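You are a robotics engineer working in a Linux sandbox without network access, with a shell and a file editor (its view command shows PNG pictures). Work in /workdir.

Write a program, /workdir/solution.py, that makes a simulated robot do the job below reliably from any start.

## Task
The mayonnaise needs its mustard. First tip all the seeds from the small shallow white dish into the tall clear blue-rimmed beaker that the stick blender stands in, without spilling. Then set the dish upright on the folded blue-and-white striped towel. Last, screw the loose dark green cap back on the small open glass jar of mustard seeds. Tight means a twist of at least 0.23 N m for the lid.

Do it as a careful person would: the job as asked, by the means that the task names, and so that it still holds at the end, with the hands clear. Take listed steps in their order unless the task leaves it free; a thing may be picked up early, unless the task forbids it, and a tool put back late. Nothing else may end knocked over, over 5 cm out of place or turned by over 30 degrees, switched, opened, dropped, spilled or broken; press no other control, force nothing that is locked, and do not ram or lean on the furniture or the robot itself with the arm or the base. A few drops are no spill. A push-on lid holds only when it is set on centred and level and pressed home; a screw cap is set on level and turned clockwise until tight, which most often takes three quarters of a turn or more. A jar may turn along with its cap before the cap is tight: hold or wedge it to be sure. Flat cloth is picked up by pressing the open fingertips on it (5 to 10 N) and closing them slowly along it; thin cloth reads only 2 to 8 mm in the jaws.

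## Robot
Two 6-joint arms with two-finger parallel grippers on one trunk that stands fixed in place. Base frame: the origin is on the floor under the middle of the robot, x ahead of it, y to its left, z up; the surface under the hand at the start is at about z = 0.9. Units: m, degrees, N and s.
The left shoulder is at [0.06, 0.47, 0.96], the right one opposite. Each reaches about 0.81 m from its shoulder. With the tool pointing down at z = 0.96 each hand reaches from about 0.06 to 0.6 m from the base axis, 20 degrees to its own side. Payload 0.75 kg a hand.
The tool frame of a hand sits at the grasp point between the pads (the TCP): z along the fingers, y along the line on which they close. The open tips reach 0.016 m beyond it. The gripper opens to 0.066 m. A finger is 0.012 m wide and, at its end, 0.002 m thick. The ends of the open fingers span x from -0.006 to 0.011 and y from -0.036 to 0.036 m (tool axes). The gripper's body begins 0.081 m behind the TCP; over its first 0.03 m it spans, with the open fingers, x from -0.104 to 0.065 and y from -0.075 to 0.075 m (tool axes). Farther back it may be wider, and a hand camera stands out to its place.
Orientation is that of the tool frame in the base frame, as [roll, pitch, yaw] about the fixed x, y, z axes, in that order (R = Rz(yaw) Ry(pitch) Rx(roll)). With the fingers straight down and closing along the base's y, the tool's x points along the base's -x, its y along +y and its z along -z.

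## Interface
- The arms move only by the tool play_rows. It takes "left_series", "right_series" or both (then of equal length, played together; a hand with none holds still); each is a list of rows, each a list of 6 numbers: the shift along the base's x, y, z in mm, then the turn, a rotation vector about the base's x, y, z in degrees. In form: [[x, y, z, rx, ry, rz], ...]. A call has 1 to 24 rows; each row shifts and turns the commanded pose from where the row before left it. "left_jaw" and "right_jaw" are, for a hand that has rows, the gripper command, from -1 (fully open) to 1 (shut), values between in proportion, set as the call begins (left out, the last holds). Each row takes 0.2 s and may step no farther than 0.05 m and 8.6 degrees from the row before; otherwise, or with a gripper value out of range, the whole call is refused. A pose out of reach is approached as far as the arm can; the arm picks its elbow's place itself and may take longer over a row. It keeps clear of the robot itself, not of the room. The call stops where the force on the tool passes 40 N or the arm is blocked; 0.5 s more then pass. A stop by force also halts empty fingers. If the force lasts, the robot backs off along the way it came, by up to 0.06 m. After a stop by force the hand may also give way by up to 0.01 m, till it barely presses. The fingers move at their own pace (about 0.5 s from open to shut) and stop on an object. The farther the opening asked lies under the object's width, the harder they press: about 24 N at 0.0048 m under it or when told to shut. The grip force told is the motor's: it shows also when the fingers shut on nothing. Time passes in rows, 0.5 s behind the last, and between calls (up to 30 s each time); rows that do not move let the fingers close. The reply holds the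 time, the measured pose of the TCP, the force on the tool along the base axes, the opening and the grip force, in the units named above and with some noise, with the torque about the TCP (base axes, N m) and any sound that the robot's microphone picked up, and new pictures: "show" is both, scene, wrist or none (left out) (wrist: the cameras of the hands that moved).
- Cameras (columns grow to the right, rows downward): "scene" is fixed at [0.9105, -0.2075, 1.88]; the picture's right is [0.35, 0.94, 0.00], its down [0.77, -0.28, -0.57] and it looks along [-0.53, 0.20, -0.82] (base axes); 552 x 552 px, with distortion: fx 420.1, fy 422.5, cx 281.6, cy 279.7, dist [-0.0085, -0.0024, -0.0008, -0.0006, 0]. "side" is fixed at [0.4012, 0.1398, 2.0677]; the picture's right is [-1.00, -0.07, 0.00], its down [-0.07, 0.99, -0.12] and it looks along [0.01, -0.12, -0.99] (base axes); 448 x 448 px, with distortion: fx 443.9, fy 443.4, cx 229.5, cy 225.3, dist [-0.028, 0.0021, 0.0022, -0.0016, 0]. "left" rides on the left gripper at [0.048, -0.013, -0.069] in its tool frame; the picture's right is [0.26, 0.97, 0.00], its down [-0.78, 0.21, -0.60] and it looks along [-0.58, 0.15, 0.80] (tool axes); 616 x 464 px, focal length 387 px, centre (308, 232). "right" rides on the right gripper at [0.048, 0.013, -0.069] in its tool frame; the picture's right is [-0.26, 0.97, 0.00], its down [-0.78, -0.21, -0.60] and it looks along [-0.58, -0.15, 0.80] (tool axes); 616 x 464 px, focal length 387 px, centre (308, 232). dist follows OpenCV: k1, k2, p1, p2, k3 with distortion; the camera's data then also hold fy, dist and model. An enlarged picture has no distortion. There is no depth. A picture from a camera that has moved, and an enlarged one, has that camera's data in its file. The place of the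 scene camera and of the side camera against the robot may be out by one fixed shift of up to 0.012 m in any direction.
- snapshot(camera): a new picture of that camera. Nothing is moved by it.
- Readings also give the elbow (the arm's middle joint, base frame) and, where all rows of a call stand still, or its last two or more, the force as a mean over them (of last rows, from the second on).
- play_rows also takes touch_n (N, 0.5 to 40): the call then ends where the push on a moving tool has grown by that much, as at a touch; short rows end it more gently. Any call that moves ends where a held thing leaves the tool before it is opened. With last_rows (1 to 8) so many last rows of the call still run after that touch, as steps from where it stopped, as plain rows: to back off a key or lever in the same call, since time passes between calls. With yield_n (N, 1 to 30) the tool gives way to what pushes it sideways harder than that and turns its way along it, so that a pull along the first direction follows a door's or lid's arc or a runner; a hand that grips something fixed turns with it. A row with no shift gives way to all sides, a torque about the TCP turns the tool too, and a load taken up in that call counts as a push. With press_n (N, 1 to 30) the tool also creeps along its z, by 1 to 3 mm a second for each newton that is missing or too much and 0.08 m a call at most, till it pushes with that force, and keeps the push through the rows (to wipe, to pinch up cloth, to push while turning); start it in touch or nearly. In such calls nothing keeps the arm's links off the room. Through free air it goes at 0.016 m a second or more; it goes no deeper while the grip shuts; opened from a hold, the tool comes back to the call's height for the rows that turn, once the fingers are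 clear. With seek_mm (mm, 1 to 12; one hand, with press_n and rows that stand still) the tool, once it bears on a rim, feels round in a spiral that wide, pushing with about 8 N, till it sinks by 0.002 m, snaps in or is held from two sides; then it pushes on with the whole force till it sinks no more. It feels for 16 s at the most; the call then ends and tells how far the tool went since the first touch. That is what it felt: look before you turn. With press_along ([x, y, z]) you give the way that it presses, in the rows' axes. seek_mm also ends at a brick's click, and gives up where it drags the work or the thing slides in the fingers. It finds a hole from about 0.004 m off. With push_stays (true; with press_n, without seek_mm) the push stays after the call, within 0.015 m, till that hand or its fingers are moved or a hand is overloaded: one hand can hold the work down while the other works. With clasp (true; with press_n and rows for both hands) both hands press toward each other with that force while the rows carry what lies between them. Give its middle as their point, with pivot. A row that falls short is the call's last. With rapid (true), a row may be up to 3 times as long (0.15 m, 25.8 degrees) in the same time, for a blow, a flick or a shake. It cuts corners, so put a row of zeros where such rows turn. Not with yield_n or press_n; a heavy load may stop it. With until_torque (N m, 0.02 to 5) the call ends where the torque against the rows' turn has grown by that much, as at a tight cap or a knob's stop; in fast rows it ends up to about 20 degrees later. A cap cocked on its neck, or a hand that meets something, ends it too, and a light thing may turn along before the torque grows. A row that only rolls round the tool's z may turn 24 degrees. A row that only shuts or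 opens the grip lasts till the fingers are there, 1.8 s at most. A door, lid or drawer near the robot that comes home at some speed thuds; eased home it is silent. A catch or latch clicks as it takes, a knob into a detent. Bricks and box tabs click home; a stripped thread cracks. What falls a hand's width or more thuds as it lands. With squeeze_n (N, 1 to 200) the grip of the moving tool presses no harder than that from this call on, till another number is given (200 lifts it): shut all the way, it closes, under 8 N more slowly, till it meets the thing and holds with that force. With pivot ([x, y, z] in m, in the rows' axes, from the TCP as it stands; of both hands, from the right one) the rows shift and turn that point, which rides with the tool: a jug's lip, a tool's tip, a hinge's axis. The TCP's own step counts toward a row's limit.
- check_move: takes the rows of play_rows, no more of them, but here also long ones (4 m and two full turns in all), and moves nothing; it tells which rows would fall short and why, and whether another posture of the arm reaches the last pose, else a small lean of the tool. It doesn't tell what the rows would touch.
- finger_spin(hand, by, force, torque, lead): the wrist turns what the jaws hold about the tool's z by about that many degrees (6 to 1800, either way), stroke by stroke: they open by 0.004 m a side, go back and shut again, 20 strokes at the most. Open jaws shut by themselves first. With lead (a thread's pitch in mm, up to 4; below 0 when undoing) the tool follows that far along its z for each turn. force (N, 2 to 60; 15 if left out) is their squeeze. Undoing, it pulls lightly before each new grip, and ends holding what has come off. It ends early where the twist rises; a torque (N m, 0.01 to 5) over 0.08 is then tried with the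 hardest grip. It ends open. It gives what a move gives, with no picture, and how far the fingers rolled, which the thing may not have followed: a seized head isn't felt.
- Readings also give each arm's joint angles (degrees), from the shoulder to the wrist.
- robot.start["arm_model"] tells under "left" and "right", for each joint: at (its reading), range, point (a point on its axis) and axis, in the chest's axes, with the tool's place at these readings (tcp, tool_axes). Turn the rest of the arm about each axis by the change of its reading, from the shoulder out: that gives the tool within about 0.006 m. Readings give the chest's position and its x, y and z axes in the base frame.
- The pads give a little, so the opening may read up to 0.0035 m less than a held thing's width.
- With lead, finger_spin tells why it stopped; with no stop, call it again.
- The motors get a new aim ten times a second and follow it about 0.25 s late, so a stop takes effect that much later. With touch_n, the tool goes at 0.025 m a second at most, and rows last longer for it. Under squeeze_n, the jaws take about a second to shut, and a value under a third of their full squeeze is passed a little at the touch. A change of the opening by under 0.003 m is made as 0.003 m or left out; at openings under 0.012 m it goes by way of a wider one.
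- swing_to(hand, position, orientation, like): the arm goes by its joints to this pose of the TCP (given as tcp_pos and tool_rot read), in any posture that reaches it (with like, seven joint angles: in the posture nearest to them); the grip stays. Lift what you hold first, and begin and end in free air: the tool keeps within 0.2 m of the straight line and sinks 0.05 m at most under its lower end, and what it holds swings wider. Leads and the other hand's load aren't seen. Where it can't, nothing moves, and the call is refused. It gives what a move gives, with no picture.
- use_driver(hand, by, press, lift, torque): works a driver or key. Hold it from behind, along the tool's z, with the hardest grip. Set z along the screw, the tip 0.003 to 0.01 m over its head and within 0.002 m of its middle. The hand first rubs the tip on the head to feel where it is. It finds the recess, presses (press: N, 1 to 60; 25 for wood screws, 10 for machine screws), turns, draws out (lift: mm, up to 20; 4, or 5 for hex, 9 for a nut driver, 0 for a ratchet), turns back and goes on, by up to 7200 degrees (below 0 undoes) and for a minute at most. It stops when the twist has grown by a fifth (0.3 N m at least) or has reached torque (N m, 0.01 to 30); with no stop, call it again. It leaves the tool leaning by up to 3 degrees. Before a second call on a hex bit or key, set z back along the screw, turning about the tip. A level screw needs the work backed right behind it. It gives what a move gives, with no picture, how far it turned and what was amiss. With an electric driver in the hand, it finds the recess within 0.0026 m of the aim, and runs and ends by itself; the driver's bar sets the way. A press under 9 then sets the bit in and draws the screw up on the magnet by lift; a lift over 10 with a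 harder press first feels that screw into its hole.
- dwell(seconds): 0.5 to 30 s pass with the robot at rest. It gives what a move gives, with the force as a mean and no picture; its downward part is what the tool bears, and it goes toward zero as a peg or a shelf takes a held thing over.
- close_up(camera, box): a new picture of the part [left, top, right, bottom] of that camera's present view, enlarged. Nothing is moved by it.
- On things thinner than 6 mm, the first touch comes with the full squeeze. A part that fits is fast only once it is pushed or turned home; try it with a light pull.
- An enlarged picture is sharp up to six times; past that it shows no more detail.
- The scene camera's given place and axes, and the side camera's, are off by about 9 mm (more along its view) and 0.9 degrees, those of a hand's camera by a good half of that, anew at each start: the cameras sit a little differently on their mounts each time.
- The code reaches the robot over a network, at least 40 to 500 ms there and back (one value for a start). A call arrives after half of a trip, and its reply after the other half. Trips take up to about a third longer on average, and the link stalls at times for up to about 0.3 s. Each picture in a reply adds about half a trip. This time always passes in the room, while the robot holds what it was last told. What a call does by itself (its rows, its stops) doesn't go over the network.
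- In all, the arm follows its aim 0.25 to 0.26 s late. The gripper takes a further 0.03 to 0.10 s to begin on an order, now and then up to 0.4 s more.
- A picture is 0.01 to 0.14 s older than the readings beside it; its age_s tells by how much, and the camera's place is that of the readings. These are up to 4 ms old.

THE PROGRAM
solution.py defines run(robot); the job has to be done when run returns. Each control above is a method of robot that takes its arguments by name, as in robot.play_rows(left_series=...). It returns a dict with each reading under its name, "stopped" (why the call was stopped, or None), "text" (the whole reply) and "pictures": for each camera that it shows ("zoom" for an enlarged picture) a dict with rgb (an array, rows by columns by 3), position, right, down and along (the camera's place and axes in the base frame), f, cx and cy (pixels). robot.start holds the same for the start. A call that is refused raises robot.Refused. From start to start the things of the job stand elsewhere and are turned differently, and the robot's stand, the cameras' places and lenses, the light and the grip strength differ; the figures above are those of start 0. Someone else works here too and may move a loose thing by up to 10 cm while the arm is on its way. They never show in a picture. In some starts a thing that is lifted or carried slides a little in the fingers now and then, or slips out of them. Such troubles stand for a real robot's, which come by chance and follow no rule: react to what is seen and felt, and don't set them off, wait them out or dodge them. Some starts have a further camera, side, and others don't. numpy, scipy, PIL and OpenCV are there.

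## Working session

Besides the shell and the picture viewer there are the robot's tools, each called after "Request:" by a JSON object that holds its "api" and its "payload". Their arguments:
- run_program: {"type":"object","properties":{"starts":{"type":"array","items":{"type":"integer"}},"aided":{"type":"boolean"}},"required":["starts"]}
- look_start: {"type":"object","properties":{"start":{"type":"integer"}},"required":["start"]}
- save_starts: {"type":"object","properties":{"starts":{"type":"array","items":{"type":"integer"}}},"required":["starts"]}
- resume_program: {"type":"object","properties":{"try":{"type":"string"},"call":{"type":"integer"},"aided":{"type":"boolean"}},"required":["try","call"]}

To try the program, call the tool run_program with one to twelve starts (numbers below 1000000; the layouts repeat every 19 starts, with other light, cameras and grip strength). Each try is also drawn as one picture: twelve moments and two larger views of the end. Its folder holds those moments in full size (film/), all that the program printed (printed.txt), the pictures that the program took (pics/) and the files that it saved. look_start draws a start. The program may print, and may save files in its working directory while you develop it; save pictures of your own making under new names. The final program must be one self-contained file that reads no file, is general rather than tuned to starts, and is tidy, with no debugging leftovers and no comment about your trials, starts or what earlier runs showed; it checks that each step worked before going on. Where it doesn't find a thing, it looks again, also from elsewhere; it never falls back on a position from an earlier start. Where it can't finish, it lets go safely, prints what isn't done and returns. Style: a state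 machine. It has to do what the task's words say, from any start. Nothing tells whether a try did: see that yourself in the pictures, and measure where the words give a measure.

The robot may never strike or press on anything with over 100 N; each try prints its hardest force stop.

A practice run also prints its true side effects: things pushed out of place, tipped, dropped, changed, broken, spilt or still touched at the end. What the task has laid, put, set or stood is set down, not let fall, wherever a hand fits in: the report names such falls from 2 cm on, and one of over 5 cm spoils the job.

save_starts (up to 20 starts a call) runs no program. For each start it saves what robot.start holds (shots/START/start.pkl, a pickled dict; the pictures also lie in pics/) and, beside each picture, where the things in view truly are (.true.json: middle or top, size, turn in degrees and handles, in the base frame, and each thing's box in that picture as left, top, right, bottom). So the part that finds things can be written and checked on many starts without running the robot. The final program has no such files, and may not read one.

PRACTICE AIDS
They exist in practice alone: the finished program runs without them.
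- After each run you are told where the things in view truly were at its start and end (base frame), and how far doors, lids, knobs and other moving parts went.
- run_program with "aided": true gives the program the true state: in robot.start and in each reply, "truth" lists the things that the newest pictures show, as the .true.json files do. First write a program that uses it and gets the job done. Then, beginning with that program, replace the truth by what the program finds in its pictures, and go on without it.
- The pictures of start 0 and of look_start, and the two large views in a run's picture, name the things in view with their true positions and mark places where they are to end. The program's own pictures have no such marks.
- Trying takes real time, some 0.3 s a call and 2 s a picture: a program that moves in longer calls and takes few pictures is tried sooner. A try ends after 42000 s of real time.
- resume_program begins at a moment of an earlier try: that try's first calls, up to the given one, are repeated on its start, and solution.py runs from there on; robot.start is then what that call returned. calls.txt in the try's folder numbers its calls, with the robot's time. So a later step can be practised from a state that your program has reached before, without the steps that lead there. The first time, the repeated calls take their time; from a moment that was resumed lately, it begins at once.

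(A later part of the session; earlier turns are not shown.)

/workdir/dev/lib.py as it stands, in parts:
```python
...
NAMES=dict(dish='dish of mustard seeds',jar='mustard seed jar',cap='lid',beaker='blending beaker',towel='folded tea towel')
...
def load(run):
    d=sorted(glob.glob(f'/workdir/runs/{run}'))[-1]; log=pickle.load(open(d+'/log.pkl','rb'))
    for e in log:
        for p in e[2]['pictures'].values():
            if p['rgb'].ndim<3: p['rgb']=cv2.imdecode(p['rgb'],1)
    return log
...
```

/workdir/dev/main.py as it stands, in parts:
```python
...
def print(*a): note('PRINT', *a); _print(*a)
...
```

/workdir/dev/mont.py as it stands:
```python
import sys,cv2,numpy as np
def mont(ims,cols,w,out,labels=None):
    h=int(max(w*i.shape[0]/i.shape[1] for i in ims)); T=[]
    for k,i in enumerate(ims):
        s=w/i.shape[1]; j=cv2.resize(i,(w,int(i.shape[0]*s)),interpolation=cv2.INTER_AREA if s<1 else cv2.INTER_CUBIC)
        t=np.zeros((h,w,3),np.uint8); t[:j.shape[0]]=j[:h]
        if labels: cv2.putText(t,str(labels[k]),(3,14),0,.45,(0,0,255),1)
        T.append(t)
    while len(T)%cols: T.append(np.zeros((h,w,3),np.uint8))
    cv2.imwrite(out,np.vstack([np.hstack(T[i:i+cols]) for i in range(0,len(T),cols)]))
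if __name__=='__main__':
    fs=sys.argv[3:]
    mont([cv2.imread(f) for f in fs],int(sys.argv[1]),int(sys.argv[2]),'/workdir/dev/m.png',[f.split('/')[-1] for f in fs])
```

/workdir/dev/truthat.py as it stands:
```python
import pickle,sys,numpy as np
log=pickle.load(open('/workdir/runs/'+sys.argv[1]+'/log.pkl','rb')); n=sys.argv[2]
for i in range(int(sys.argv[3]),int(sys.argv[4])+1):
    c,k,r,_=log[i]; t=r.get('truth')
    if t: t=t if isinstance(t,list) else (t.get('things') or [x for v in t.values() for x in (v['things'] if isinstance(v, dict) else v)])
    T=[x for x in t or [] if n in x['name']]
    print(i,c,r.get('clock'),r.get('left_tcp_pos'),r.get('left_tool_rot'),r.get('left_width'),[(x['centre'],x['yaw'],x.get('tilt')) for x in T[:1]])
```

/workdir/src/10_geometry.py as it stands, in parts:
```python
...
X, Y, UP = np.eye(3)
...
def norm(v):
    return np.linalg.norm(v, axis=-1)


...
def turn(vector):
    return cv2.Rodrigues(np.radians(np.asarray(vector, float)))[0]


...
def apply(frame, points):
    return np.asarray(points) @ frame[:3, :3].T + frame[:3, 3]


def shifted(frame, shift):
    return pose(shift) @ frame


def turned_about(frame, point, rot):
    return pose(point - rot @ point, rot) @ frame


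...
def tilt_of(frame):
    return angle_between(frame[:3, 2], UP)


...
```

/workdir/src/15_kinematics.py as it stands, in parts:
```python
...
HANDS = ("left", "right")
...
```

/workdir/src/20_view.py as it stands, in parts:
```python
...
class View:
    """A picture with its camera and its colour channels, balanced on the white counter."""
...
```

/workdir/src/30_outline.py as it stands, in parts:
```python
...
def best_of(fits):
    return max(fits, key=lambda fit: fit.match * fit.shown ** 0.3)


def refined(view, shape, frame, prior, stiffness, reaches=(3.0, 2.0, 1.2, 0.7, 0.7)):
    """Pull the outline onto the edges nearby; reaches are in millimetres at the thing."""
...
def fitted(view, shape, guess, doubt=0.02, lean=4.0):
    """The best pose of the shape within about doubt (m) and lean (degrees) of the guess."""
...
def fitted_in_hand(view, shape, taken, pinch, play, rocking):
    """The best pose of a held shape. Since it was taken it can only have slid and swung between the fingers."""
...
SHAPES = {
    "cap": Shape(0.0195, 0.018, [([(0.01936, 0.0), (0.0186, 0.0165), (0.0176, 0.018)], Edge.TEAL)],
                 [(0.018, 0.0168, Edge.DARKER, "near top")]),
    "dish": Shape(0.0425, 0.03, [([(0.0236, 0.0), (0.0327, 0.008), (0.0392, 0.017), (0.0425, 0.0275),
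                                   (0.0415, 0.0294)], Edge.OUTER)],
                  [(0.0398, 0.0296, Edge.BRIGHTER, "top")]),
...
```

View /workdir/dev/m.png

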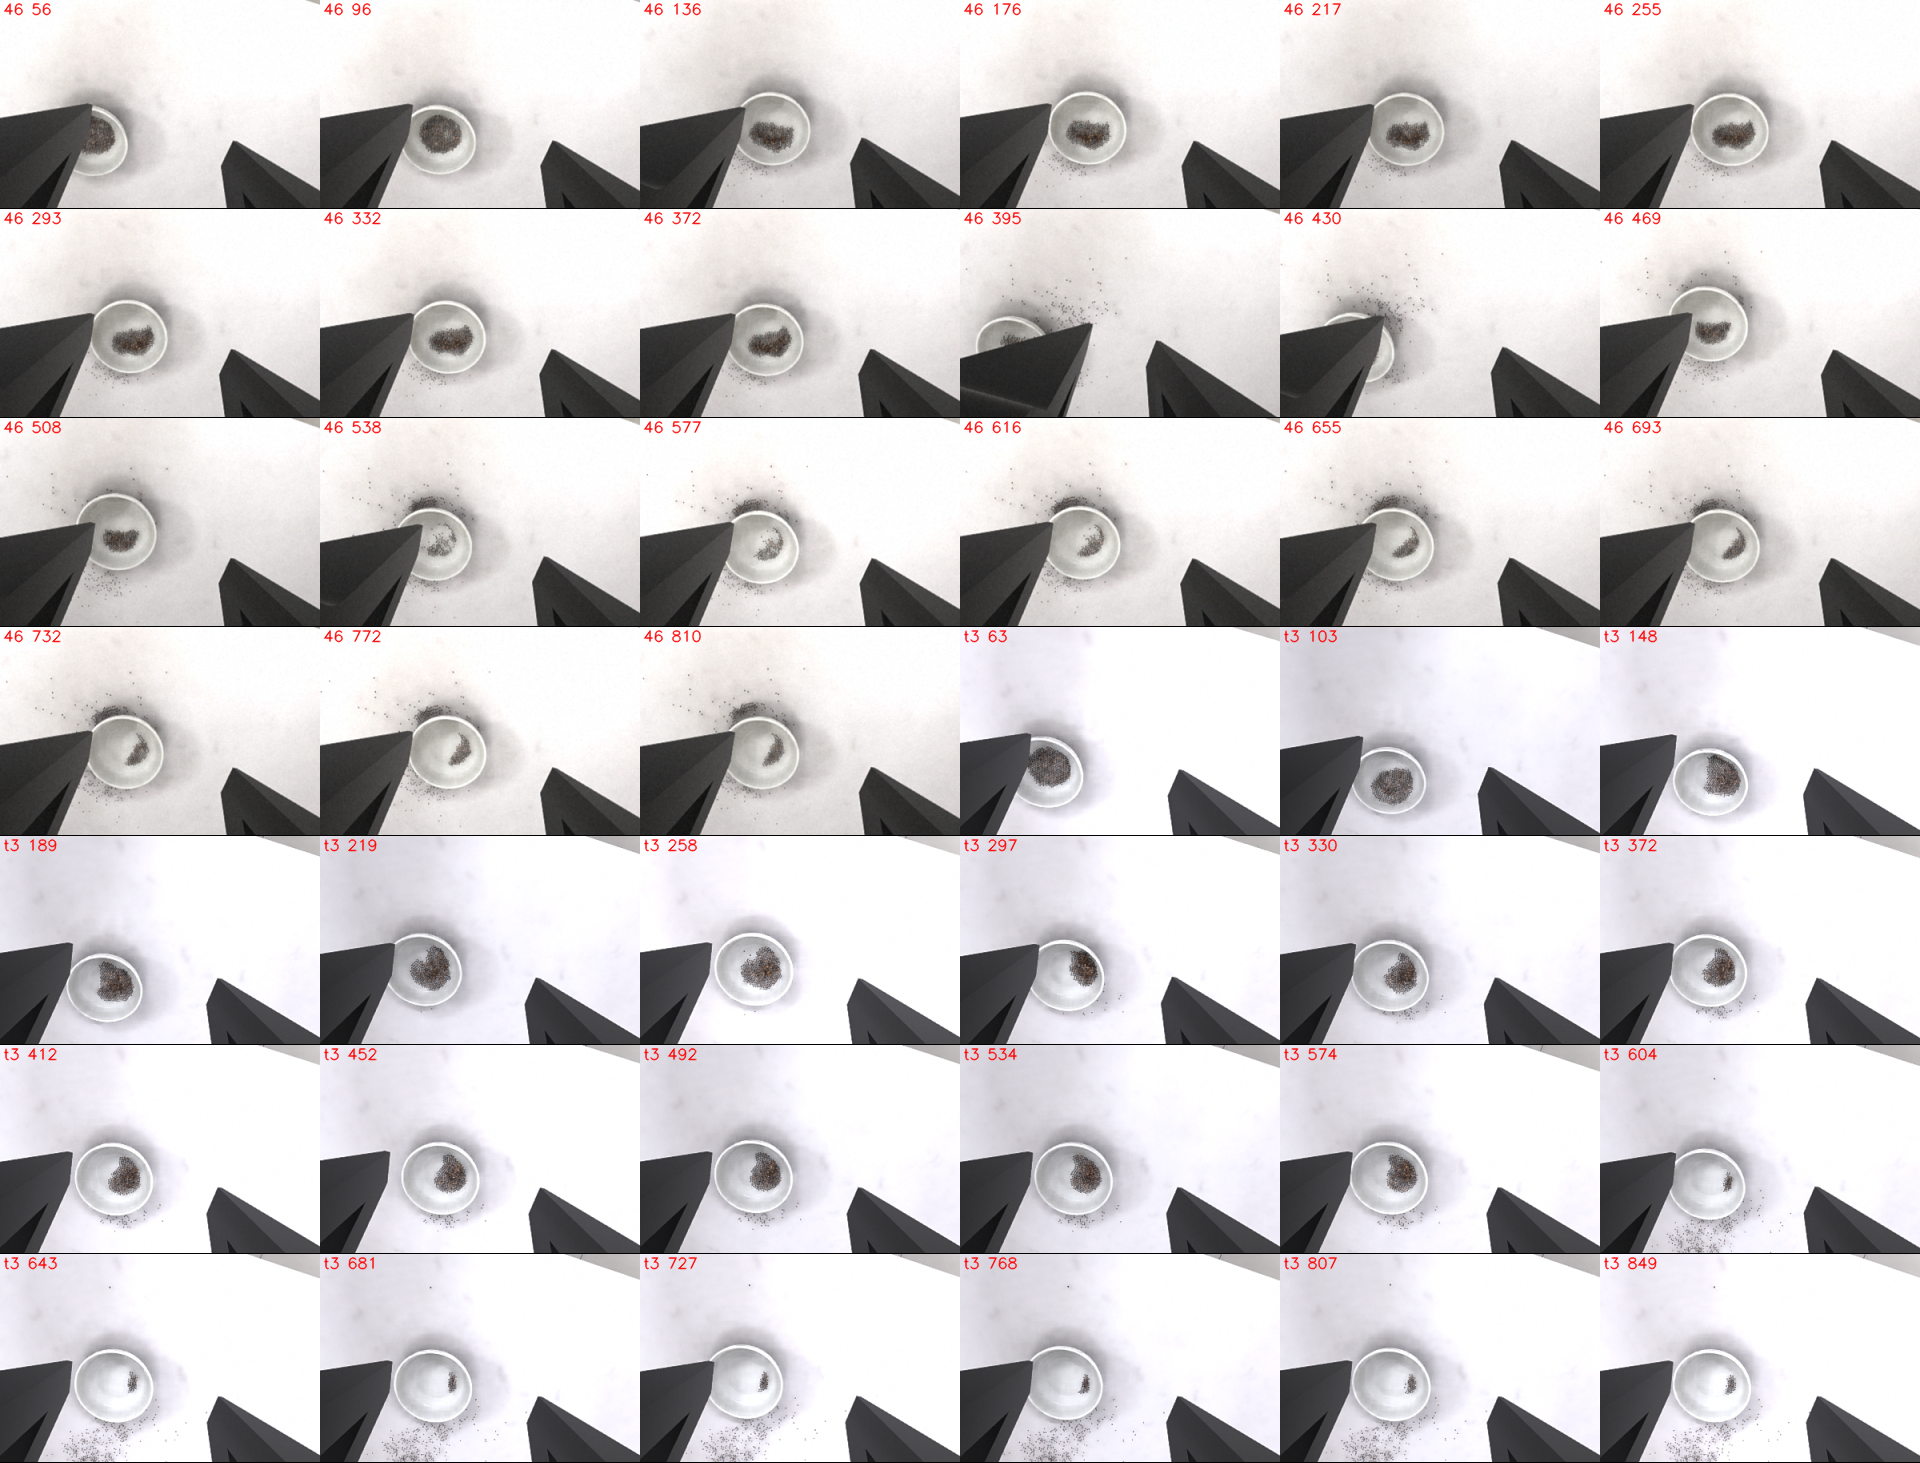

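```bash
cd /workdir && python dev/truthat.py 027_start46 dish 388 392 | grep play; python dev/truthat.py 027_start46 dish 523 527 | grep play; grep -a STOPPED runs/02[67]_*/notes.txt | cut -c1-90; python dev/truthat.py 027_start3 dish 588 602 | grep play;  python dev/truthat.py 027_start39 dish 476 486 | grep play; python dev/truthat.py 027_start40 dish 72 78 | grep play; python dev/truthat.py 027_start3 dish 207 217 | grep play
```

```text
388 play_rows 928.9 [0.3855, 0.4795, 0.9268] [-154.2, -33.0, -122.2] 0.0095 [([0.418, 0.46, 0.916], 53.0, 2)]
389 play_rows 931.2 [0.3773, 0.4833, 0.9547] [-154.1, -32.9, -122.3] 0.0094 [([0.41, 0.464, 0.942], 53.0, 3)]
391 play_rows 935.4 [0.3577, 0.482, 1.0661] [-153.5, -33.1, -123.4] 0.0 [([0.445, 0.388, 0.915], 45.0, 0)]
392 play_rows 937.1 [0.3577, 0.4819, 1.066] [-153.5, -33.0, -123.4] 0.0 [([0.445, 0.388, 0.915], 45.0, 0)]
523 play_rows 1236.8 [0.3667, 0.4733, 0.9246] [-155.4, -33.5, -130.6] 0.0103 [([0.395, 0.45, 0.916], 56.0, 3)]
524 play_rows 1239.1 [0.3583, 0.4798, 0.9531] [-155.2, -33.7, -130.9] 0.0103 [([0.387, 0.456, 0.945], 56.0, 3)]
526 play_rows 1243.3 [0.3392, 0.4771, 1.0579] [-155.1, -33.5, -131.2] 0.0034 [([0.368, 0.446, 1.04], 49.0, 9)]
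527 play_rows 1245.0 [0.3392, 0.477, 1.0578] [-155.1, -33.5, -131.2] 0.0034 [([0.368, 0.446, 1.04], 49.0, 9)]
runs/026_start16/notes.txt:[72] STOPPED play_rows stopped in row 6 (left hand): the held t
runs/026_start3/notes.txt:[46] STOPPED play_rows stopped in row 7 (left hand): the held th
runs/026_start40/notes.txt:[96] STOPPED play_rows stopped in row 7 (left hand): the held t
runs/026_start40/notes.txt:[197] STOPPED play_rows stopped in row 6 (left hand): the held 
runs/026_start8/notes.txt:[71] STOPPED play_rows stopped in row 7 (left hand): the held th
runs/026_start8/notes.txt:[230] STOPPED play_rows stopped in row 6 (left hand): the held t
runs/027_start39/notes.txt:[484] STOPPED play_rows stopped in row 10 (left hand): the held
runs/027_start40/notes.txt:[77] STOPPED play_rows stopped in row 9 (left hand): the held t
runs/027_start46/notes.txt:[391] STOPPED play_rows stopped in row 11 (left hand): the held
runs/027_start46/notes.txt:[526] STOPPED play_rows stopped in row 10 (left hand): the held
588 play_rows 1238.0 [0.3547, 0.4761, 0.9448] [-158.4, -32.5, -126.9] 0.0096 [([0.395, 0.465, 0.942], 72.0, 2)]
590 play_rows 1242.4 [0.3241, 0.4784, 1.1012] [-159.9, -31.8, -124.5] 0.0144 [([0.349, 0.46, 1.073], 66.0, 43)]
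591 play_rows 1243.8 [0.3242, 0.4784, 1.1017] [-159.9, -31.7, -124.5] 0.0144 [([0.349, 0.46, 1.073], 66.0, 42)]
593 play_rows 1249.6 [0.3651, 0.4805, 0.9965] [-158.3, -31.7, -126.4] 0.0144 [([0.392, 0.464, 0.967], 66.0, 42)]
595 play_rows 1255.2 [0.3935, 0.4668, 0.9553] [-158.5, -32.0, -126.8] 0.0067 [([0.434, 0.446, 0.949], 61.0, 17)]
596 play_rows 1256.8 [0.3946, 0.4683, 0.9558] [-158.1, -31.9, -126.7] 0.0067 [([0.435, 0.448, 0.95], 62.0, 17)]
597 play_rows 1258.7 [0.3947, 0.4684, 0.9561] [-158.0, -31.9, -126.8] 0.0074 [([0.435, 0.447, 0.948], 61.0, 17)]
598 play_rows 1263.0 [0.3671, 0.4774, 0.924] [-156.5, -32.2, -127.8] 0.0048 [([0.409, 0.459, 0.921], 66.0, 17)]
599 play_rows 1264.6 [0.3646, 0.4782, 0.9211] [-157.6, -31.9, -127.5] 0.007 [([0.406, 0.46, 0.923], 66.0, 24)]
600 play_rows 1266.4 [0.364, 0.4781, 0.9197] [-158.1, -32.1, -127.2] 0.0221 [([0.41, 0.457, 0.919], 67.0, 12)]
601 play_rows 1268.2 [0.3641, 0.4779, 0.9195] [-158.2, -32.1, -127.1] 0.042 [([0.413, 0.455, 0.915], 67.0, 0)]
602 play_rows 1270.1 [0.3524, 0.4826, 0.9464] [-159.1, -32.3, -126.8] 0.042 [([0.413, 0.455, 0.915], 67.0, 0)]
476 play_rows 1066.1 [0.3307, 0.481, 1.1063] [-155.9, -32.0, -127.5] 0.0146 [([0.352, 0.465, 1.074], -128.0, 44)]
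477 play_rows 1067.6 [0.3308, 0.4811, 1.1068] [-155.9, -31.9, -127.6] 0.0146 [([0.352, 0.465, 1.075], -128.0, 44)]
479 play_rows 1073.7 [0.3706, 0.4777, 0.9984] [-155.1, -31.7, -128.0] 0.0146 [([0.393, 0.463, 0.966], -127.0, 43)]
481 play_rows 1079.5 [0.3967, 0.468, 0.9609] [-155.0, -32.3, -128.2] 0.0143 [([0.42, 0.452, 0.929], -128.0, 41)]
482 play_rows 1081.3 [0.3994, 0.4682, 0.9586] [-154.8, -31.9, -128.2] 0.0139 [([0.424, 0.452, 0.928], -129.0, 38)]
483 play_rows 1083.2 [0.4001, 0.4677, 0.9584] [-154.9, -31.8, -128.1] 0.0149 [([0.424, 0.451, 0.928], -129.0, 38)]
484 play_rows 1086.4 [0.3807, 0.474, 0.935] [-154.3, -31.8, -128.4] 0.0025 [([0.421, 0.449, 0.921], -133.0, 15)]
73 play_rows 128.3 [0.3677, 0.4806, 0.9998] [-158.7, -30.8, -126.5] 0.0164 [([0.391, 0.461, 0.968], -101.0, 49)]
75 play_rows 135.3 [0.4027, 0.4657, 0.9588] [-158.8, -30.6, -126.5] 0.0156 [([0.43, 0.446, 0.93], -101.0, 43)]
76 play_rows 137.3 [0.4029, 0.4659, 0.9588] [-158.8, -30.5, -126.6] 0.016 [([0.43, 0.446, 0.93], -101.0, 43)]
77 play_rows 140.3 [0.3852, 0.4727, 0.9378] [-158.1, -30.7, -127.5] 0.0 [([0.432, 0.447, 0.915], -95.0, 0)]
207 play_rows 403.7 [0.3502, 0.478, 1.1024] [-159.7, -31.4, -125.0] 0.0149 [([0.375, 0.461, 1.075], 53.0, 43)]
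209 play_rows 409.1 [0.3668, 0.4795, 0.9943] [-158.1, -31.5, -127.4] 0.0146 [([0.393, 0.464, 0.966], 52.0, 41)]
211 play_rows 414.4 [0.3933, 0.4689, 0.9553] [-157.7, -31.9, -127.6] 0.0144 [([0.421, 0.453, 0.928], 51.0, 39)]
212 play_rows 416.2 [0.3931, 0.4687, 0.9553] [-157.8, -32.0, -127.6] 0.0149 [([0.421, 0.453, 0.928], 51.0, 39)]
213 play_rows 420.0 [0.3682, 0.4779, 0.9218] [-156.8, -32.1, -128.8] 0.0074 [([0.407, 0.457, 0.921], 42.0, 16)]
214 play_rows 421.6 [0.3669, 0.4779, 0.9194] [-156.9, -32.0, -128.9] 0.0077 [([0.404, 0.457, 0.923], 42.0, 22)]
215 play_rows 423.4 [0.366, 0.4789, 0.9183] [-157.5, -31.9, -128.3] 0.0228 [([0.408, 0.456, 0.919], 43.0, 11)]
216 play_rows 425.3 [0.3678, 0.4778, 0.9196] [-157.0, -31.9, -128.2] 0.042 [([0.41, 0.453, 0.915], 42.0, 0)]
217 play_rows 427.1 [0.3535, 0.4834, 0.9461] [-158.1, -32.0, -127.8] 0.0427 [([0.41, 0.453, 0.915], 42.0, 0)]
```

```bash
cd /workdir && nproc && cat > dev/t81.py <<'E'
exec(open('/workdir/dev/lib.py').read())
import os
D=[]
for d in sorted(glob.glob('/workdir/runs/02[4-7]*')):
    log=pickle.load(open(d+'/log.pkl','rb')); W={}
    for i,e in enumerate(log):
        for h in HANDS:
            if h+'_width' in e[2]: W[h]=e[2][h+'_width']
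        f=e[3].get('fits')
        if f and f[0][0]=='dish' and len(f[0][3])==3:
            t=[x for x in e[2]['truth'] if x['name']==NAMES['dish']]
            if not t: continue
            h=e[1]['camera']
            D.append(dict(id=f'{os.path.basename(d)}:{i}',hand=h,pic=e[2]['pictures'][h],frame=f[0][1],taken=f[0][2],pinch=f[0][3][0],free=e[3]['free'],w=W[h],centre=np.array(t[0]['centre']),tilt=t[0]['tilt']))
pickle.dump(D,open('/workdir/dev/inhand.pkl','wb')); print(len(D))
print(sorted((d['tilt'],round(d['w']*1e3)) for d in D if d['tilt']>11))
E
python dev/t81.py 2>&1 | tail
```

```text
2
357
[(12, 2), (12, 4), (12, 4), (12, 8), (12, 9), (12, 10), (12, 10), (13, 2), (13, 2), (13, 7), (13, 8), (13, 10), (13, 10), (13, 11), (14, 2), (14, 3), (14, 8), (14, 10), (14, 10), (14, 11), (15, 2), (15, 3), (15, 8), (16, 7), (16, 8), (16, 8), (16, 8), (16, 9), (16, 9), (16, 10), (17, 9), (17, 10), (17, 10), (17, 10), (18, 8), (18, 8), (38, 15), (41, 15), (42, 14), (42, 14), (43, 15), (43, 15), (43, 15), (43, 15), (44, 15), (44, 15), (44, 15), (48, 15), (48, 16), (49, 16), (49, 16), (51, 10), (53, 8), (53, 8), (53, 9), (54, 10), (57, 2)]
```

```bash
cd /workdir && cat > dev/t82.py <<'E'
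exec(open('/workdir/dev/lib.py').read())
import time
from multiprocessing import Pool
cv2.setNumThreads(1)
D=pickle.load(open('/workdir/dev/inhand.pkl','rb'))
D=[d for k,d in enumerate(D) if d['tilt']>9 or k%3==0 or d['id'].startswith('024_start46')]
S=SHAPES['dish']
def view_of(d):
    p=dict(d['pic'],rgb=cv2.imdecode(d['pic']['rgb'],1)); v=View(p,d['hand']); v.frame=d['frame']; v.free=cv2.imdecode(d['free'],0).astype(np.float32)/255; v.rgb=p['rgb']; return v
def old(v,d):
    taken,pinch=d['taken'],d['pinch']
    fit=fitted_in_hand(v,S,taken,pinch,0.002,3.)
    return fit
def drooped(d,a,sunk=0): return turned_about(shifted(d['taken'],-sunk*d['taken'][:3,2]),d['pinch'][:3,3],turn(a*d['taken'][:3,1]))
def free1(v,d): return fitted(v,S,drooped(d,40 if d['w']>.0125 else 5,.003),.012,8.)
def free2(v,d): return best_of(fitted(v,S,drooped(d,a,.003),.012,5.) for a in ((32,45) if d['w']>.0125 else (0,11)))
def free3(v,d): return best_of(fitted(v,S,drooped(d,a,.003),.010,3.) for a in ((32,40,48) if d['w']>.0125 else (0,7,14)))
exec(open('/workdir/dev/t82x.py').read())
V=[globals()[n] for n in sys.argv[1:]]
def one(d):
    v=view_of(d); out=[]
    for f in V:
        t=time.process_time(); fit=f(v,d); out.append((tilt_of(fit.frame)-d['tilt'],*((apply(fit.frame,.015*UP)-d['centre'])*1e3),fit.match,time.process_time()-t))
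    return out
if __name__=='__main__':
    R=np.array(Pool(2).map(one,D)); T=np.array([d['tilt'] for d in D]); W=np.array([d['w'] for d in D])
    for k,f in enumerate(V):
        print(f.__name__,'time %.2f'%R[:,k,5].mean())
        for lab,m in (('level',T<=9),('tilted',(T>9)&(W<.0125)&(W>.005)),('rim',W<=.005),('droop',W>.0125)):
            r=R[m,k]; print('  ',lab,m.sum(),'tilt %.1f±%.1f max %.0f'%(r[:,0].mean(),r[:,0].std(),abs(r[:,0]).max()),'z %.1f±%.1f max %.0f'%(r[:,3].mean(),r[:,3].std(),abs(r[:,3]).max()),'xy %.1f max %.0f'%(norm(r[:,1:3]).mean(),norm(r[:,1:3]).max()),'match %.2f min %.2f'%(r[:,4].mean(),r[:,4].min()))
        print('   worst',[(D[i]['id'],R[i,k,:5].round(1).tolist()) for i in np.argsort(-abs(R[:,k,0])-norm(R[:,k,1:4]))[:3]])
E
touch dev/t82x.py; OMP_NUM_THREADS=1 python dev/t82.py old free1 free2 free3 2>&1 | tail -40
```

```text
old time 0.26
   level 91 tilt -1.6±2.1 max 6 z -0.7±2.7 max 9 xy 4.5 max 13 match 0.82 min 0.35
   tilted 45 tilt -9.3±4.5 max 16 z 0.4±2.4 max 5 xy 6.6 max 12 match 0.74 min 0.48
   rim 17 tilt -8.0±4.2 max 13 z 8.3±2.8 max 15 xy 7.8 max 10 match 0.69 min 0.53
   droop 15 tilt -42.6±3.7 max 49 z 25.0±5.2 max 34 xy 17.8 max 23 match 0.37 min 0.28
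   worst [('027_start40:74', [-48.8, 17.6, -1.4, 34.2, 0.4]), ('026_start16:435', [-47.7, 23.3, 1.1, 31.2, 0.3]), ('027_start40:72', [-47.7, 19.3, -3.9, 30.7, 0.3])]
free1 time 0.40
   level 91 tilt 0.9±2.1 max 8 z -2.5±2.9 max 8 xy 4.7 max 14 match 0.87 min 0.72
   tilted 45 tilt -1.7±3.3 max 11 z -2.7±3.1 max 8 xy 6.6 max 12 match 0.86 min 0.67
   rim 17 tilt -1.0±2.4 max 6 z -0.4±3.8 max 7 xy 5.7 max 15 match 0.83 min 0.70
   droop 15 tilt -0.5±0.6 max 2 z 1.7±2.5 max 7 xy 6.5 max 10 match 0.94 min 0.73
   worst [('027_start3:719', [-10.5, 10.2, -3.7, -7.8, 0.7]), ('027_start3:717', [-10.4, 10.4, -3.5, -7.3, 0.7]), ('027_start3:287', [-5.7, 11.1, -10.3, -5.9, 0.9])]
free2 time 0.53
   level 91 tilt 0.1±2.2 max 6 z -2.3±3.1 max 9 xy 4.8 max 11 match 0.88 min 0.76
   tilted 45 tilt -4.7±4.0 max 14 z -1.3±3.4 max 8 xy 6.3 max 12 match 0.87 min 0.64
   rim 17 tilt -3.5±3.9 max 13 z 0.9±4.3 max 8 xy 4.9 max 11 match 0.84 min 0.73
   droop 15 tilt -0.5±0.5 max 2 z 0.6±1.2 max 3 xy 6.5 max 10 match 0.94 min 0.73
   worst [('027_start3:717', [-13.8, 11.8, -0.3, 1.0, 0.9]), ('027_start3:139', [-13.1, 6.3, 0.6, 8.0, 0.9]), ('027_start3:137', [-13.1, 8.1, 1.3, 5.0, 0.9])]
free3 time 0.53
   level 91 tilt -0.8±2.2 max 6 z -0.5±3.1 max 9 xy 4.4 max 11 match 0.88 min 0.73
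   tilted 45 tilt -6.1±4.7 max 17 z -0.1±4.0 max 15 xy 6.6 max 12 match 0.84 min 0.60
   rim 17 tilt -3.7±4.9 max 14 z 4.2±4.1 max 11 xy 5.8 max 13 match 0.81 min 0.66
   droop 15 tilt -0.4±0.4 max 1 z 0.7±1.0 max 3 xy 6.5 max 9 match 0.94 min 0.74
   worst [('027_start3:758', [-16.7, 11.8, -0.9, 1.3, 0.9]), ('027_start3:717', [-15.2, 11.2, -0.1, 1.7, 0.9]), ('027_start3:137', [-14.3, 7.9, 1.8, 5.8, 0.9])]
```

```bash
cd /workdir && cat > dev/t82x.py <<'E'
def hyb(v,d,s=(.004,.002,.004),r=(3,8,3)):
    f=free1(v,d); taken,pinch=d['taken'],d['pinch']; prior=drooped(d,40 if d['w']>.0125 else 4,.002)
    axes,lever=pinch[:3,:3].T,prior[:3,3]-pinch[:3,3]; a2=prior[:3,:3].T
    ways=np.vstack([np.hstack([axes,0*axes])*np.c_[list(s)],np.hstack([np.radians(np.cross(a2,lever)),a2])*np.c_[list(r)]])
    return refined(v,S,f.frame,prior,np.linalg.inv(ways.T@ways))
def hyb2(v,d): return hyb(v,d,(.002,.001,.002),(2,8,2))
def free4(v,d): return fitted(v,S,drooped(d,40 if d['w']>.0125 else 5,.002),.008,8.)
def free5(v,d): return fitted(v,S,drooped(d,40 if d['w']>.0125 else 5,.002),.010,11.)
E
OMP_NUM_THREADS=1 python dev/t82.py hyb hyb2 free4 free5 2>&1 | tail -40
```

```text
hyb time 0.40
   level 91 tilt -0.5±1.7 max 5 z -0.7±2.5 max 10 xy 4.1 max 10 match 0.83 min 0.61
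   tilted 45 tilt -3.9±3.7 max 14 z -0.3±2.2 max 5 xy 5.7 max 10 match 0.81 min 0.56
   rim 17 tilt -2.1±3.2 max 8 z 5.0±2.9 max 10 xy 4.9 max 10 match 0.72 min 0.56
   droop 15 tilt -0.5±0.6 max 2 z 1.8±2.2 max 7 xy 6.4 max 10 match 0.93 min 0.73
   worst [('027_start3:717', [-13.6, 9.5, -0.1, -3.4, 0.6]), ('027_start3:719', [-11.3, 9.1, -1.2, -5.2, 0.6]), ('027_start3:179', [-10.1, 8.4, -0.9, 4.1, 0.9])]
hyb2 time 0.40
   level 91 tilt -0.9±1.7 max 5 z -0.3±2.7 max 11 xy 4.3 max 10 match 0.81 min 0.61
   tilted 45 tilt -5.0±3.5 max 12 z 0.5±1.9 max 4 xy 5.5 max 10 match 0.73 min 0.52
   rim 17 tilt -3.4±4.3 max 12 z 6.9±2.2 max 11 xy 5.7 max 10 match 0.63 min 0.49
   droop 15 tilt 0.1±1.0 max 2 z 3.5±2.5 max 8 xy 6.2 max 9 match 0.89 min 0.74
   worst [('027_start3:717', [-11.9, 8.9, 0.3, -3.6, 0.6]), ('027_start3:137', [-12.2, 5.6, 0.8, 6.0, 0.5]), ('027_start3:719', [-10.3, 8.7, -0.5, -4.1, 0.6])]
free4 time 0.35
   level 91 tilt 0.8±2.1 max 5 z -2.1±3.1 max 11 xy 4.6 max 12 match 0.87 min 0.74
   tilted 45 tilt -2.1±3.5 max 11 z -3.1±3.7 max 18 xy 6.3 max 12 match 0.85 min 0.55
   rim 17 tilt -1.2±3.8 max 12 z 2.5±4.2 max 11 xy 5.6 max 12 match 0.84 min 0.77
   droop 15 tilt -0.5±0.5 max 1 z 1.2±2.0 max 7 xy 6.5 max 10 match 0.93 min 0.67
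   worst [('027_start3:717', [-11.3, 10.0, -2.8, -6.7, 0.6]), ('027_start3:181', [2.2, 5.3, -6.6, -18.1, 0.6]), ('027_start3:137', [-12.3, 7.5, 1.8, 5.9, 0.9])]
free5 time 0.38
   level 91 tilt 1.3±2.3 max 8 z -2.8±3.0 max 10 xy 4.7 max 12 match 0.87 min 0.73
   tilted 45 tilt -1.0±3.0 max 9 z -2.5±2.9 max 8 xy 6.1 max 12 match 0.87 min 0.74
   rim 17 tilt -0.5±2.7 max 5 z 0.1±4.7 max 9 xy 6.1 max 13 match 0.83 min 0.72
   droop 15 tilt -0.6±0.7 max 2 z 1.6±2.3 max 8 xy 6.5 max 10 match 0.94 min 0.71
   worst [('027_start3:54', [7.6, 4.5, -7.6, -6.7, 0.9]), ('027_start3:760', [-5.3, 10.3, -5.9, -3.8, 0.9]), ('027_start3:758', [-5.2, 9.9, -5.1, -4.7, 0.8])]
```

```bash
cd /workdir && cp dev/inhand.pkl dev/inhand_a.pkl && sed -e "s#sorted(glob.glob('/workdir/runs/02\[4-7\]\*'))#sorted(glob.glob('/workdir/runs/01[6-9]*')+glob.glob('/workdir/runs/02[02]*'))#" -e "s#e\[2\]\['truth'\]#e[2].get('truth') or []#" -e "s#len(f\[0\]\[3\])==3#np.shape(f[0][3][0])==(4,4)#" dev/t81.py > dev/t81b.py && python dev/t81b.py 2>&1 | tail -3 | cut -c1-400; OMP_NUM_THREADS=1 python dev/t82.py old free1 hyb 2>&1 | tail -40
```

```text
    log=pickle.load(open(d+'/log.pkl','rb')); W={}
                    ~~~~^^^^^^^^^^^^^^^^^^^
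FileNotFoundError: [Errno 2] No such file or directory: '/workdir/runs/019_start16/log.pkl'
old time 0.25
   level 91 tilt -1.6±2.1 max 6 z -0.7±2.7 max 9 xy 4.5 max 13 match 0.82 min 0.35
   tilted 45 tilt -9.3±4.5 max 16 z 0.4±2.4 max 5 xy 6.6 max 12 match 0.74 min 0.48
   rim 17 tilt -8.0±4.2 max 13 z 8.3±2.8 max 15 xy 7.8 max 10 match 0.69 min 0.53
   droop 15 tilt -42.6±3.7 max 49 z 25.0±5.2 max 34 xy 17.8 max 23 match 0.37 min 0.28
   worst [('027_start40:74', [-48.8, 17.6, -1.4, 34.2, 0.4]), ('026_start16:435', [-47.7, 23.3, 1.1, 31.2, 0.3]), ('027_start40:72', [-47.7, 19.3, -3.9, 30.7, 0.3])]
free1 time 0.40
   level 91 tilt 0.9±2.1 max 8 z -2.5±2.9 max 8 xy 4.7 max 14 match 0.87 min 0.72
   tilted 45 tilt -1.7±3.3 max 11 z -2.7±3.1 max 8 xy 6.6 max 12 match 0.86 min 0.67
   rim 17 tilt -1.0±2.4 max 6 z -0.4±3.8 max 7 xy 5.7 max 15 match 0.83 min 0.70
   droop 15 tilt -0.5±0.6 max 2 z 1.7±2.5 max 7 xy 6.5 max 10 match 0.94 min 0.73
   worst [('027_start3:719', [-10.5, 10.2, -3.7, -7.8, 0.7]), ('027_start3:717', [-10.4, 10.4, -3.5, -7.3, 0.7]), ('027_start3:287', [-5.7, 11.1, -10.3, -5.9, 0.9])]
hyb time 0.41
   level 91 tilt -0.5±1.7 max 5 z -0.7±2.5 max 10 xy 4.1 max 10 match 0.83 min 0.61
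   tilted 45 tilt -3.9±3.7 max 14 z -0.3±2.2 max 5 xy 5.7 max 10 match 0.81 min 0.56
   rim 17 tilt -2.1±3.2 max 8 z 5.0±2.9 max 10 xy 4.9 max 10 match 0.72 min 0.56
   droop 15 tilt -0.5±0.6 max 2 z 1.8±2.2 max 7 xy 6.4 max 10 match 0.93 min 0.73
   worst [('027_start3:717', [-13.6, 9.5, -0.1, -3.4, 0.6]), ('027_start3:719', [-11.3, 9.1, -1.2, -5.2, 0.6]), ('027_start3:179', [-10.1, 8.4, -0.9, 4.1, 0.9])]
```

```bash
cd /workdir && sed -i "s#^    log=pickle.load#    if not os.path.exists(d+'/log.pkl'): continue\n    log=pickle.load#" dev/t81b.py && python dev/t81b.py 2>&1 | tail -3 | cut -c1-400 && OMP_NUM_THREADS=1 python dev/t82.py old free1 2>&1 | tail -40
```

```text
157
[(52, 8), (52, 8), (52, 16), (53, 10), (54, 2), (54, 16)]
old time 0.24
   level 48 tilt -1.1±1.8 max 7 z -0.2±2.7 max 7 xy 5.2 max 13 match 0.85 min 0.62
   tilted 3 tilt -1.1±1.4 max 3 z 1.0±1.8 max 3 xy 7.2 max 10 match 0.78 min 0.69
   rim 18 tilt -1.1±1.8 max 5 z 1.4±2.4 max 7 xy 5.3 max 9 match 0.81 min 0.62
   droop 2 tilt -51.8±1.6 max 53 z 29.1±0.8 max 30 xy 19.8 max 22 match 0.34 min 0.32
   worst [('020_start16:4', [-53.4, 6.8, 15.9, 30.0, 0.3]), ('020_start16:2', [-50.2, 20.0, 9.8, 28.3, 0.4]), ('018_start6:87', [-2.8, -12.4, -3.8, 4.9, 0.7])]
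free1 time 0.40
   level 48 tilt 1.7±2.3 max 10 z -2.0±4.3 max 19 xy 6.0 max 12 match 0.86 min 0.59
   tilted 3 tilt 1.9±9.6 max 15 z -0.5±3.1 max 5 xy 9.1 max 11 match 0.83 min 0.76
   rim 18 tilt 1.2±3.9 max 10 z -2.3±2.8 max 6 xy 7.1 max 12 match 0.82 min 0.64
   droop 2 tilt 0.3±0.2 max 0 z -0.4±0.7 max 1 xy 4.8 max 5 match 0.95 min 0.94
   worst [('022_start44:59', [15.4, -8.3, -7.0, 2.1, 0.8]), ('017_start0:68', [-3.4, 5.3, -10.2, -17.9, 0.6]), ('016_start0:101', [10.4, 8.2, -4.2, -5.9, 0.7])]
```

```bash
cd /workdir && python - <<'E'
import pickle
pickle.dump(pickle.load(open('dev/inhand_a.pkl','rb'))+pickle.load(open('dev/inhand.pkl','rb')),open('dev/inhand.pkl','wb'))
E
cat >> dev/t82x.py <<'E'
_C={}
def both(v,d):
    if d['id'] not in _C: _C[d['id']]=old(v,d),free1(v,d)
    return _C[d['id']]
def combo(v,d,m=.05):
    a,b=both(v,d); return b if b.match>max(a.match+m,.66) else a
def combo0(v,d): return combo(v,d,0.0)
def combo2(v,d): return combo(v,d,0.1)
E
OMP_NUM_THREADS=1 python dev/t82.py combo0 combo combo2 hyb 2>&1 | tail -40
```

```text
combo0 time 0.63
   level 139 tilt 0.4±2.3 max 8 z -1.8±2.8 max 8 xy 4.9 max 13 match 0.88 min 0.67
   tilted 48 tilt -1.9±5.1 max 16 z -2.1±3.1 max 8 xy 6.8 max 12 match 0.87 min 0.75
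   rim 35 tilt -0.9±3.6 max 13 z -0.4±3.5 max 8 xy 5.8 max 15 match 0.84 min 0.67
   droop 17 tilt -0.4±0.6 max 2 z 1.5±2.5 max 7 xy 6.3 max 10 match 0.94 min 0.73
   worst [('027_start3:758', [-16.0, 10.7, -0.5, 2.5, 0.9]), ('022_start44:59', [15.4, -8.3, -7.0, 2.1, 0.8]), ('027_start3:717', [-16.1, 9.5, -0.3, 1.7, 0.8])]
combo time 0.00
   level 139 tilt -0.4±2.2 max 7 z -1.3±2.7 max 8 xy 4.6 max 13 match 0.87 min 0.67
   tilted 48 tilt -3.2±4.9 max 16 z -1.5±3.2 max 8 xy 6.5 max 12 match 0.86 min 0.75
   rim 35 tilt -1.5±3.6 max 13 z 0.8±3.6 max 8 xy 5.4 max 15 match 0.83 min 0.65
   droop 17 tilt -0.4±0.6 max 2 z 1.5±2.5 max 7 xy 6.3 max 10 match 0.94 min 0.73
   worst [('027_start3:758', [-16.0, 10.7, -0.5, 2.5, 0.9]), ('027_start3:760', [-15.7, 10.6, -1.5, 2.6, 0.9]), ('027_start3:717', [-16.1, 9.5, -0.3, 1.7, 0.8])]
combo2 time 0.00
   level 139 tilt -1.0±2.2 max 7 z -1.0±2.5 max 8 xy 4.5 max 13 match 0.86 min 0.62
   tilted 48 tilt -3.7±5.0 max 16 z -1.3±3.3 max 8 xy 6.4 max 12 match 0.85 min 0.69
   rim 35 tilt -1.9±3.3 max 13 z 1.0±3.3 max 8 xy 5.3 max 15 match 0.82 min 0.62
   droop 17 tilt -0.4±0.6 max 2 z 1.5±2.5 max 7 xy 6.3 max 10 match 0.94 min 0.73
   worst [('027_start3:758', [-16.0, 10.7, -0.5, 2.5, 0.9]), ('027_start3:760', [-15.7, 10.6, -1.5, 2.6, 0.9]), ('027_start3:717', [-16.1, 9.5, -0.3, 1.7, 0.8])]
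hyb time 0.40
   level 139 tilt -0.2±1.7 max 5 z -0.8±2.7 max 13 xy 4.5 max 11 match 0.82 min 0.38
   tilted 48 tilt -3.7±3.8 max 14 z -0.2±2.2 max 5 xy 5.8 max 10 match 0.80 min 0.56
   rim 35 tilt -0.9±2.7 max 8 z 2.3±3.5 max 10 xy 5.3 max 11 match 0.74 min 0.51
   droop 17 tilt -0.4±0.7 max 2 z 1.6±2.2 max 7 xy 6.2 max 10 match 0.93 min 0.73
   worst [('027_start3:717', [-13.6, 9.5, -0.1, -3.4, 0.6]), ('027_start3:719', [-11.3, 9.1, -1.2, -5.2, 0.6]), ('027_start3:179', [-10.1, 8.4, -0.9, 4.1, 0.9])]
```

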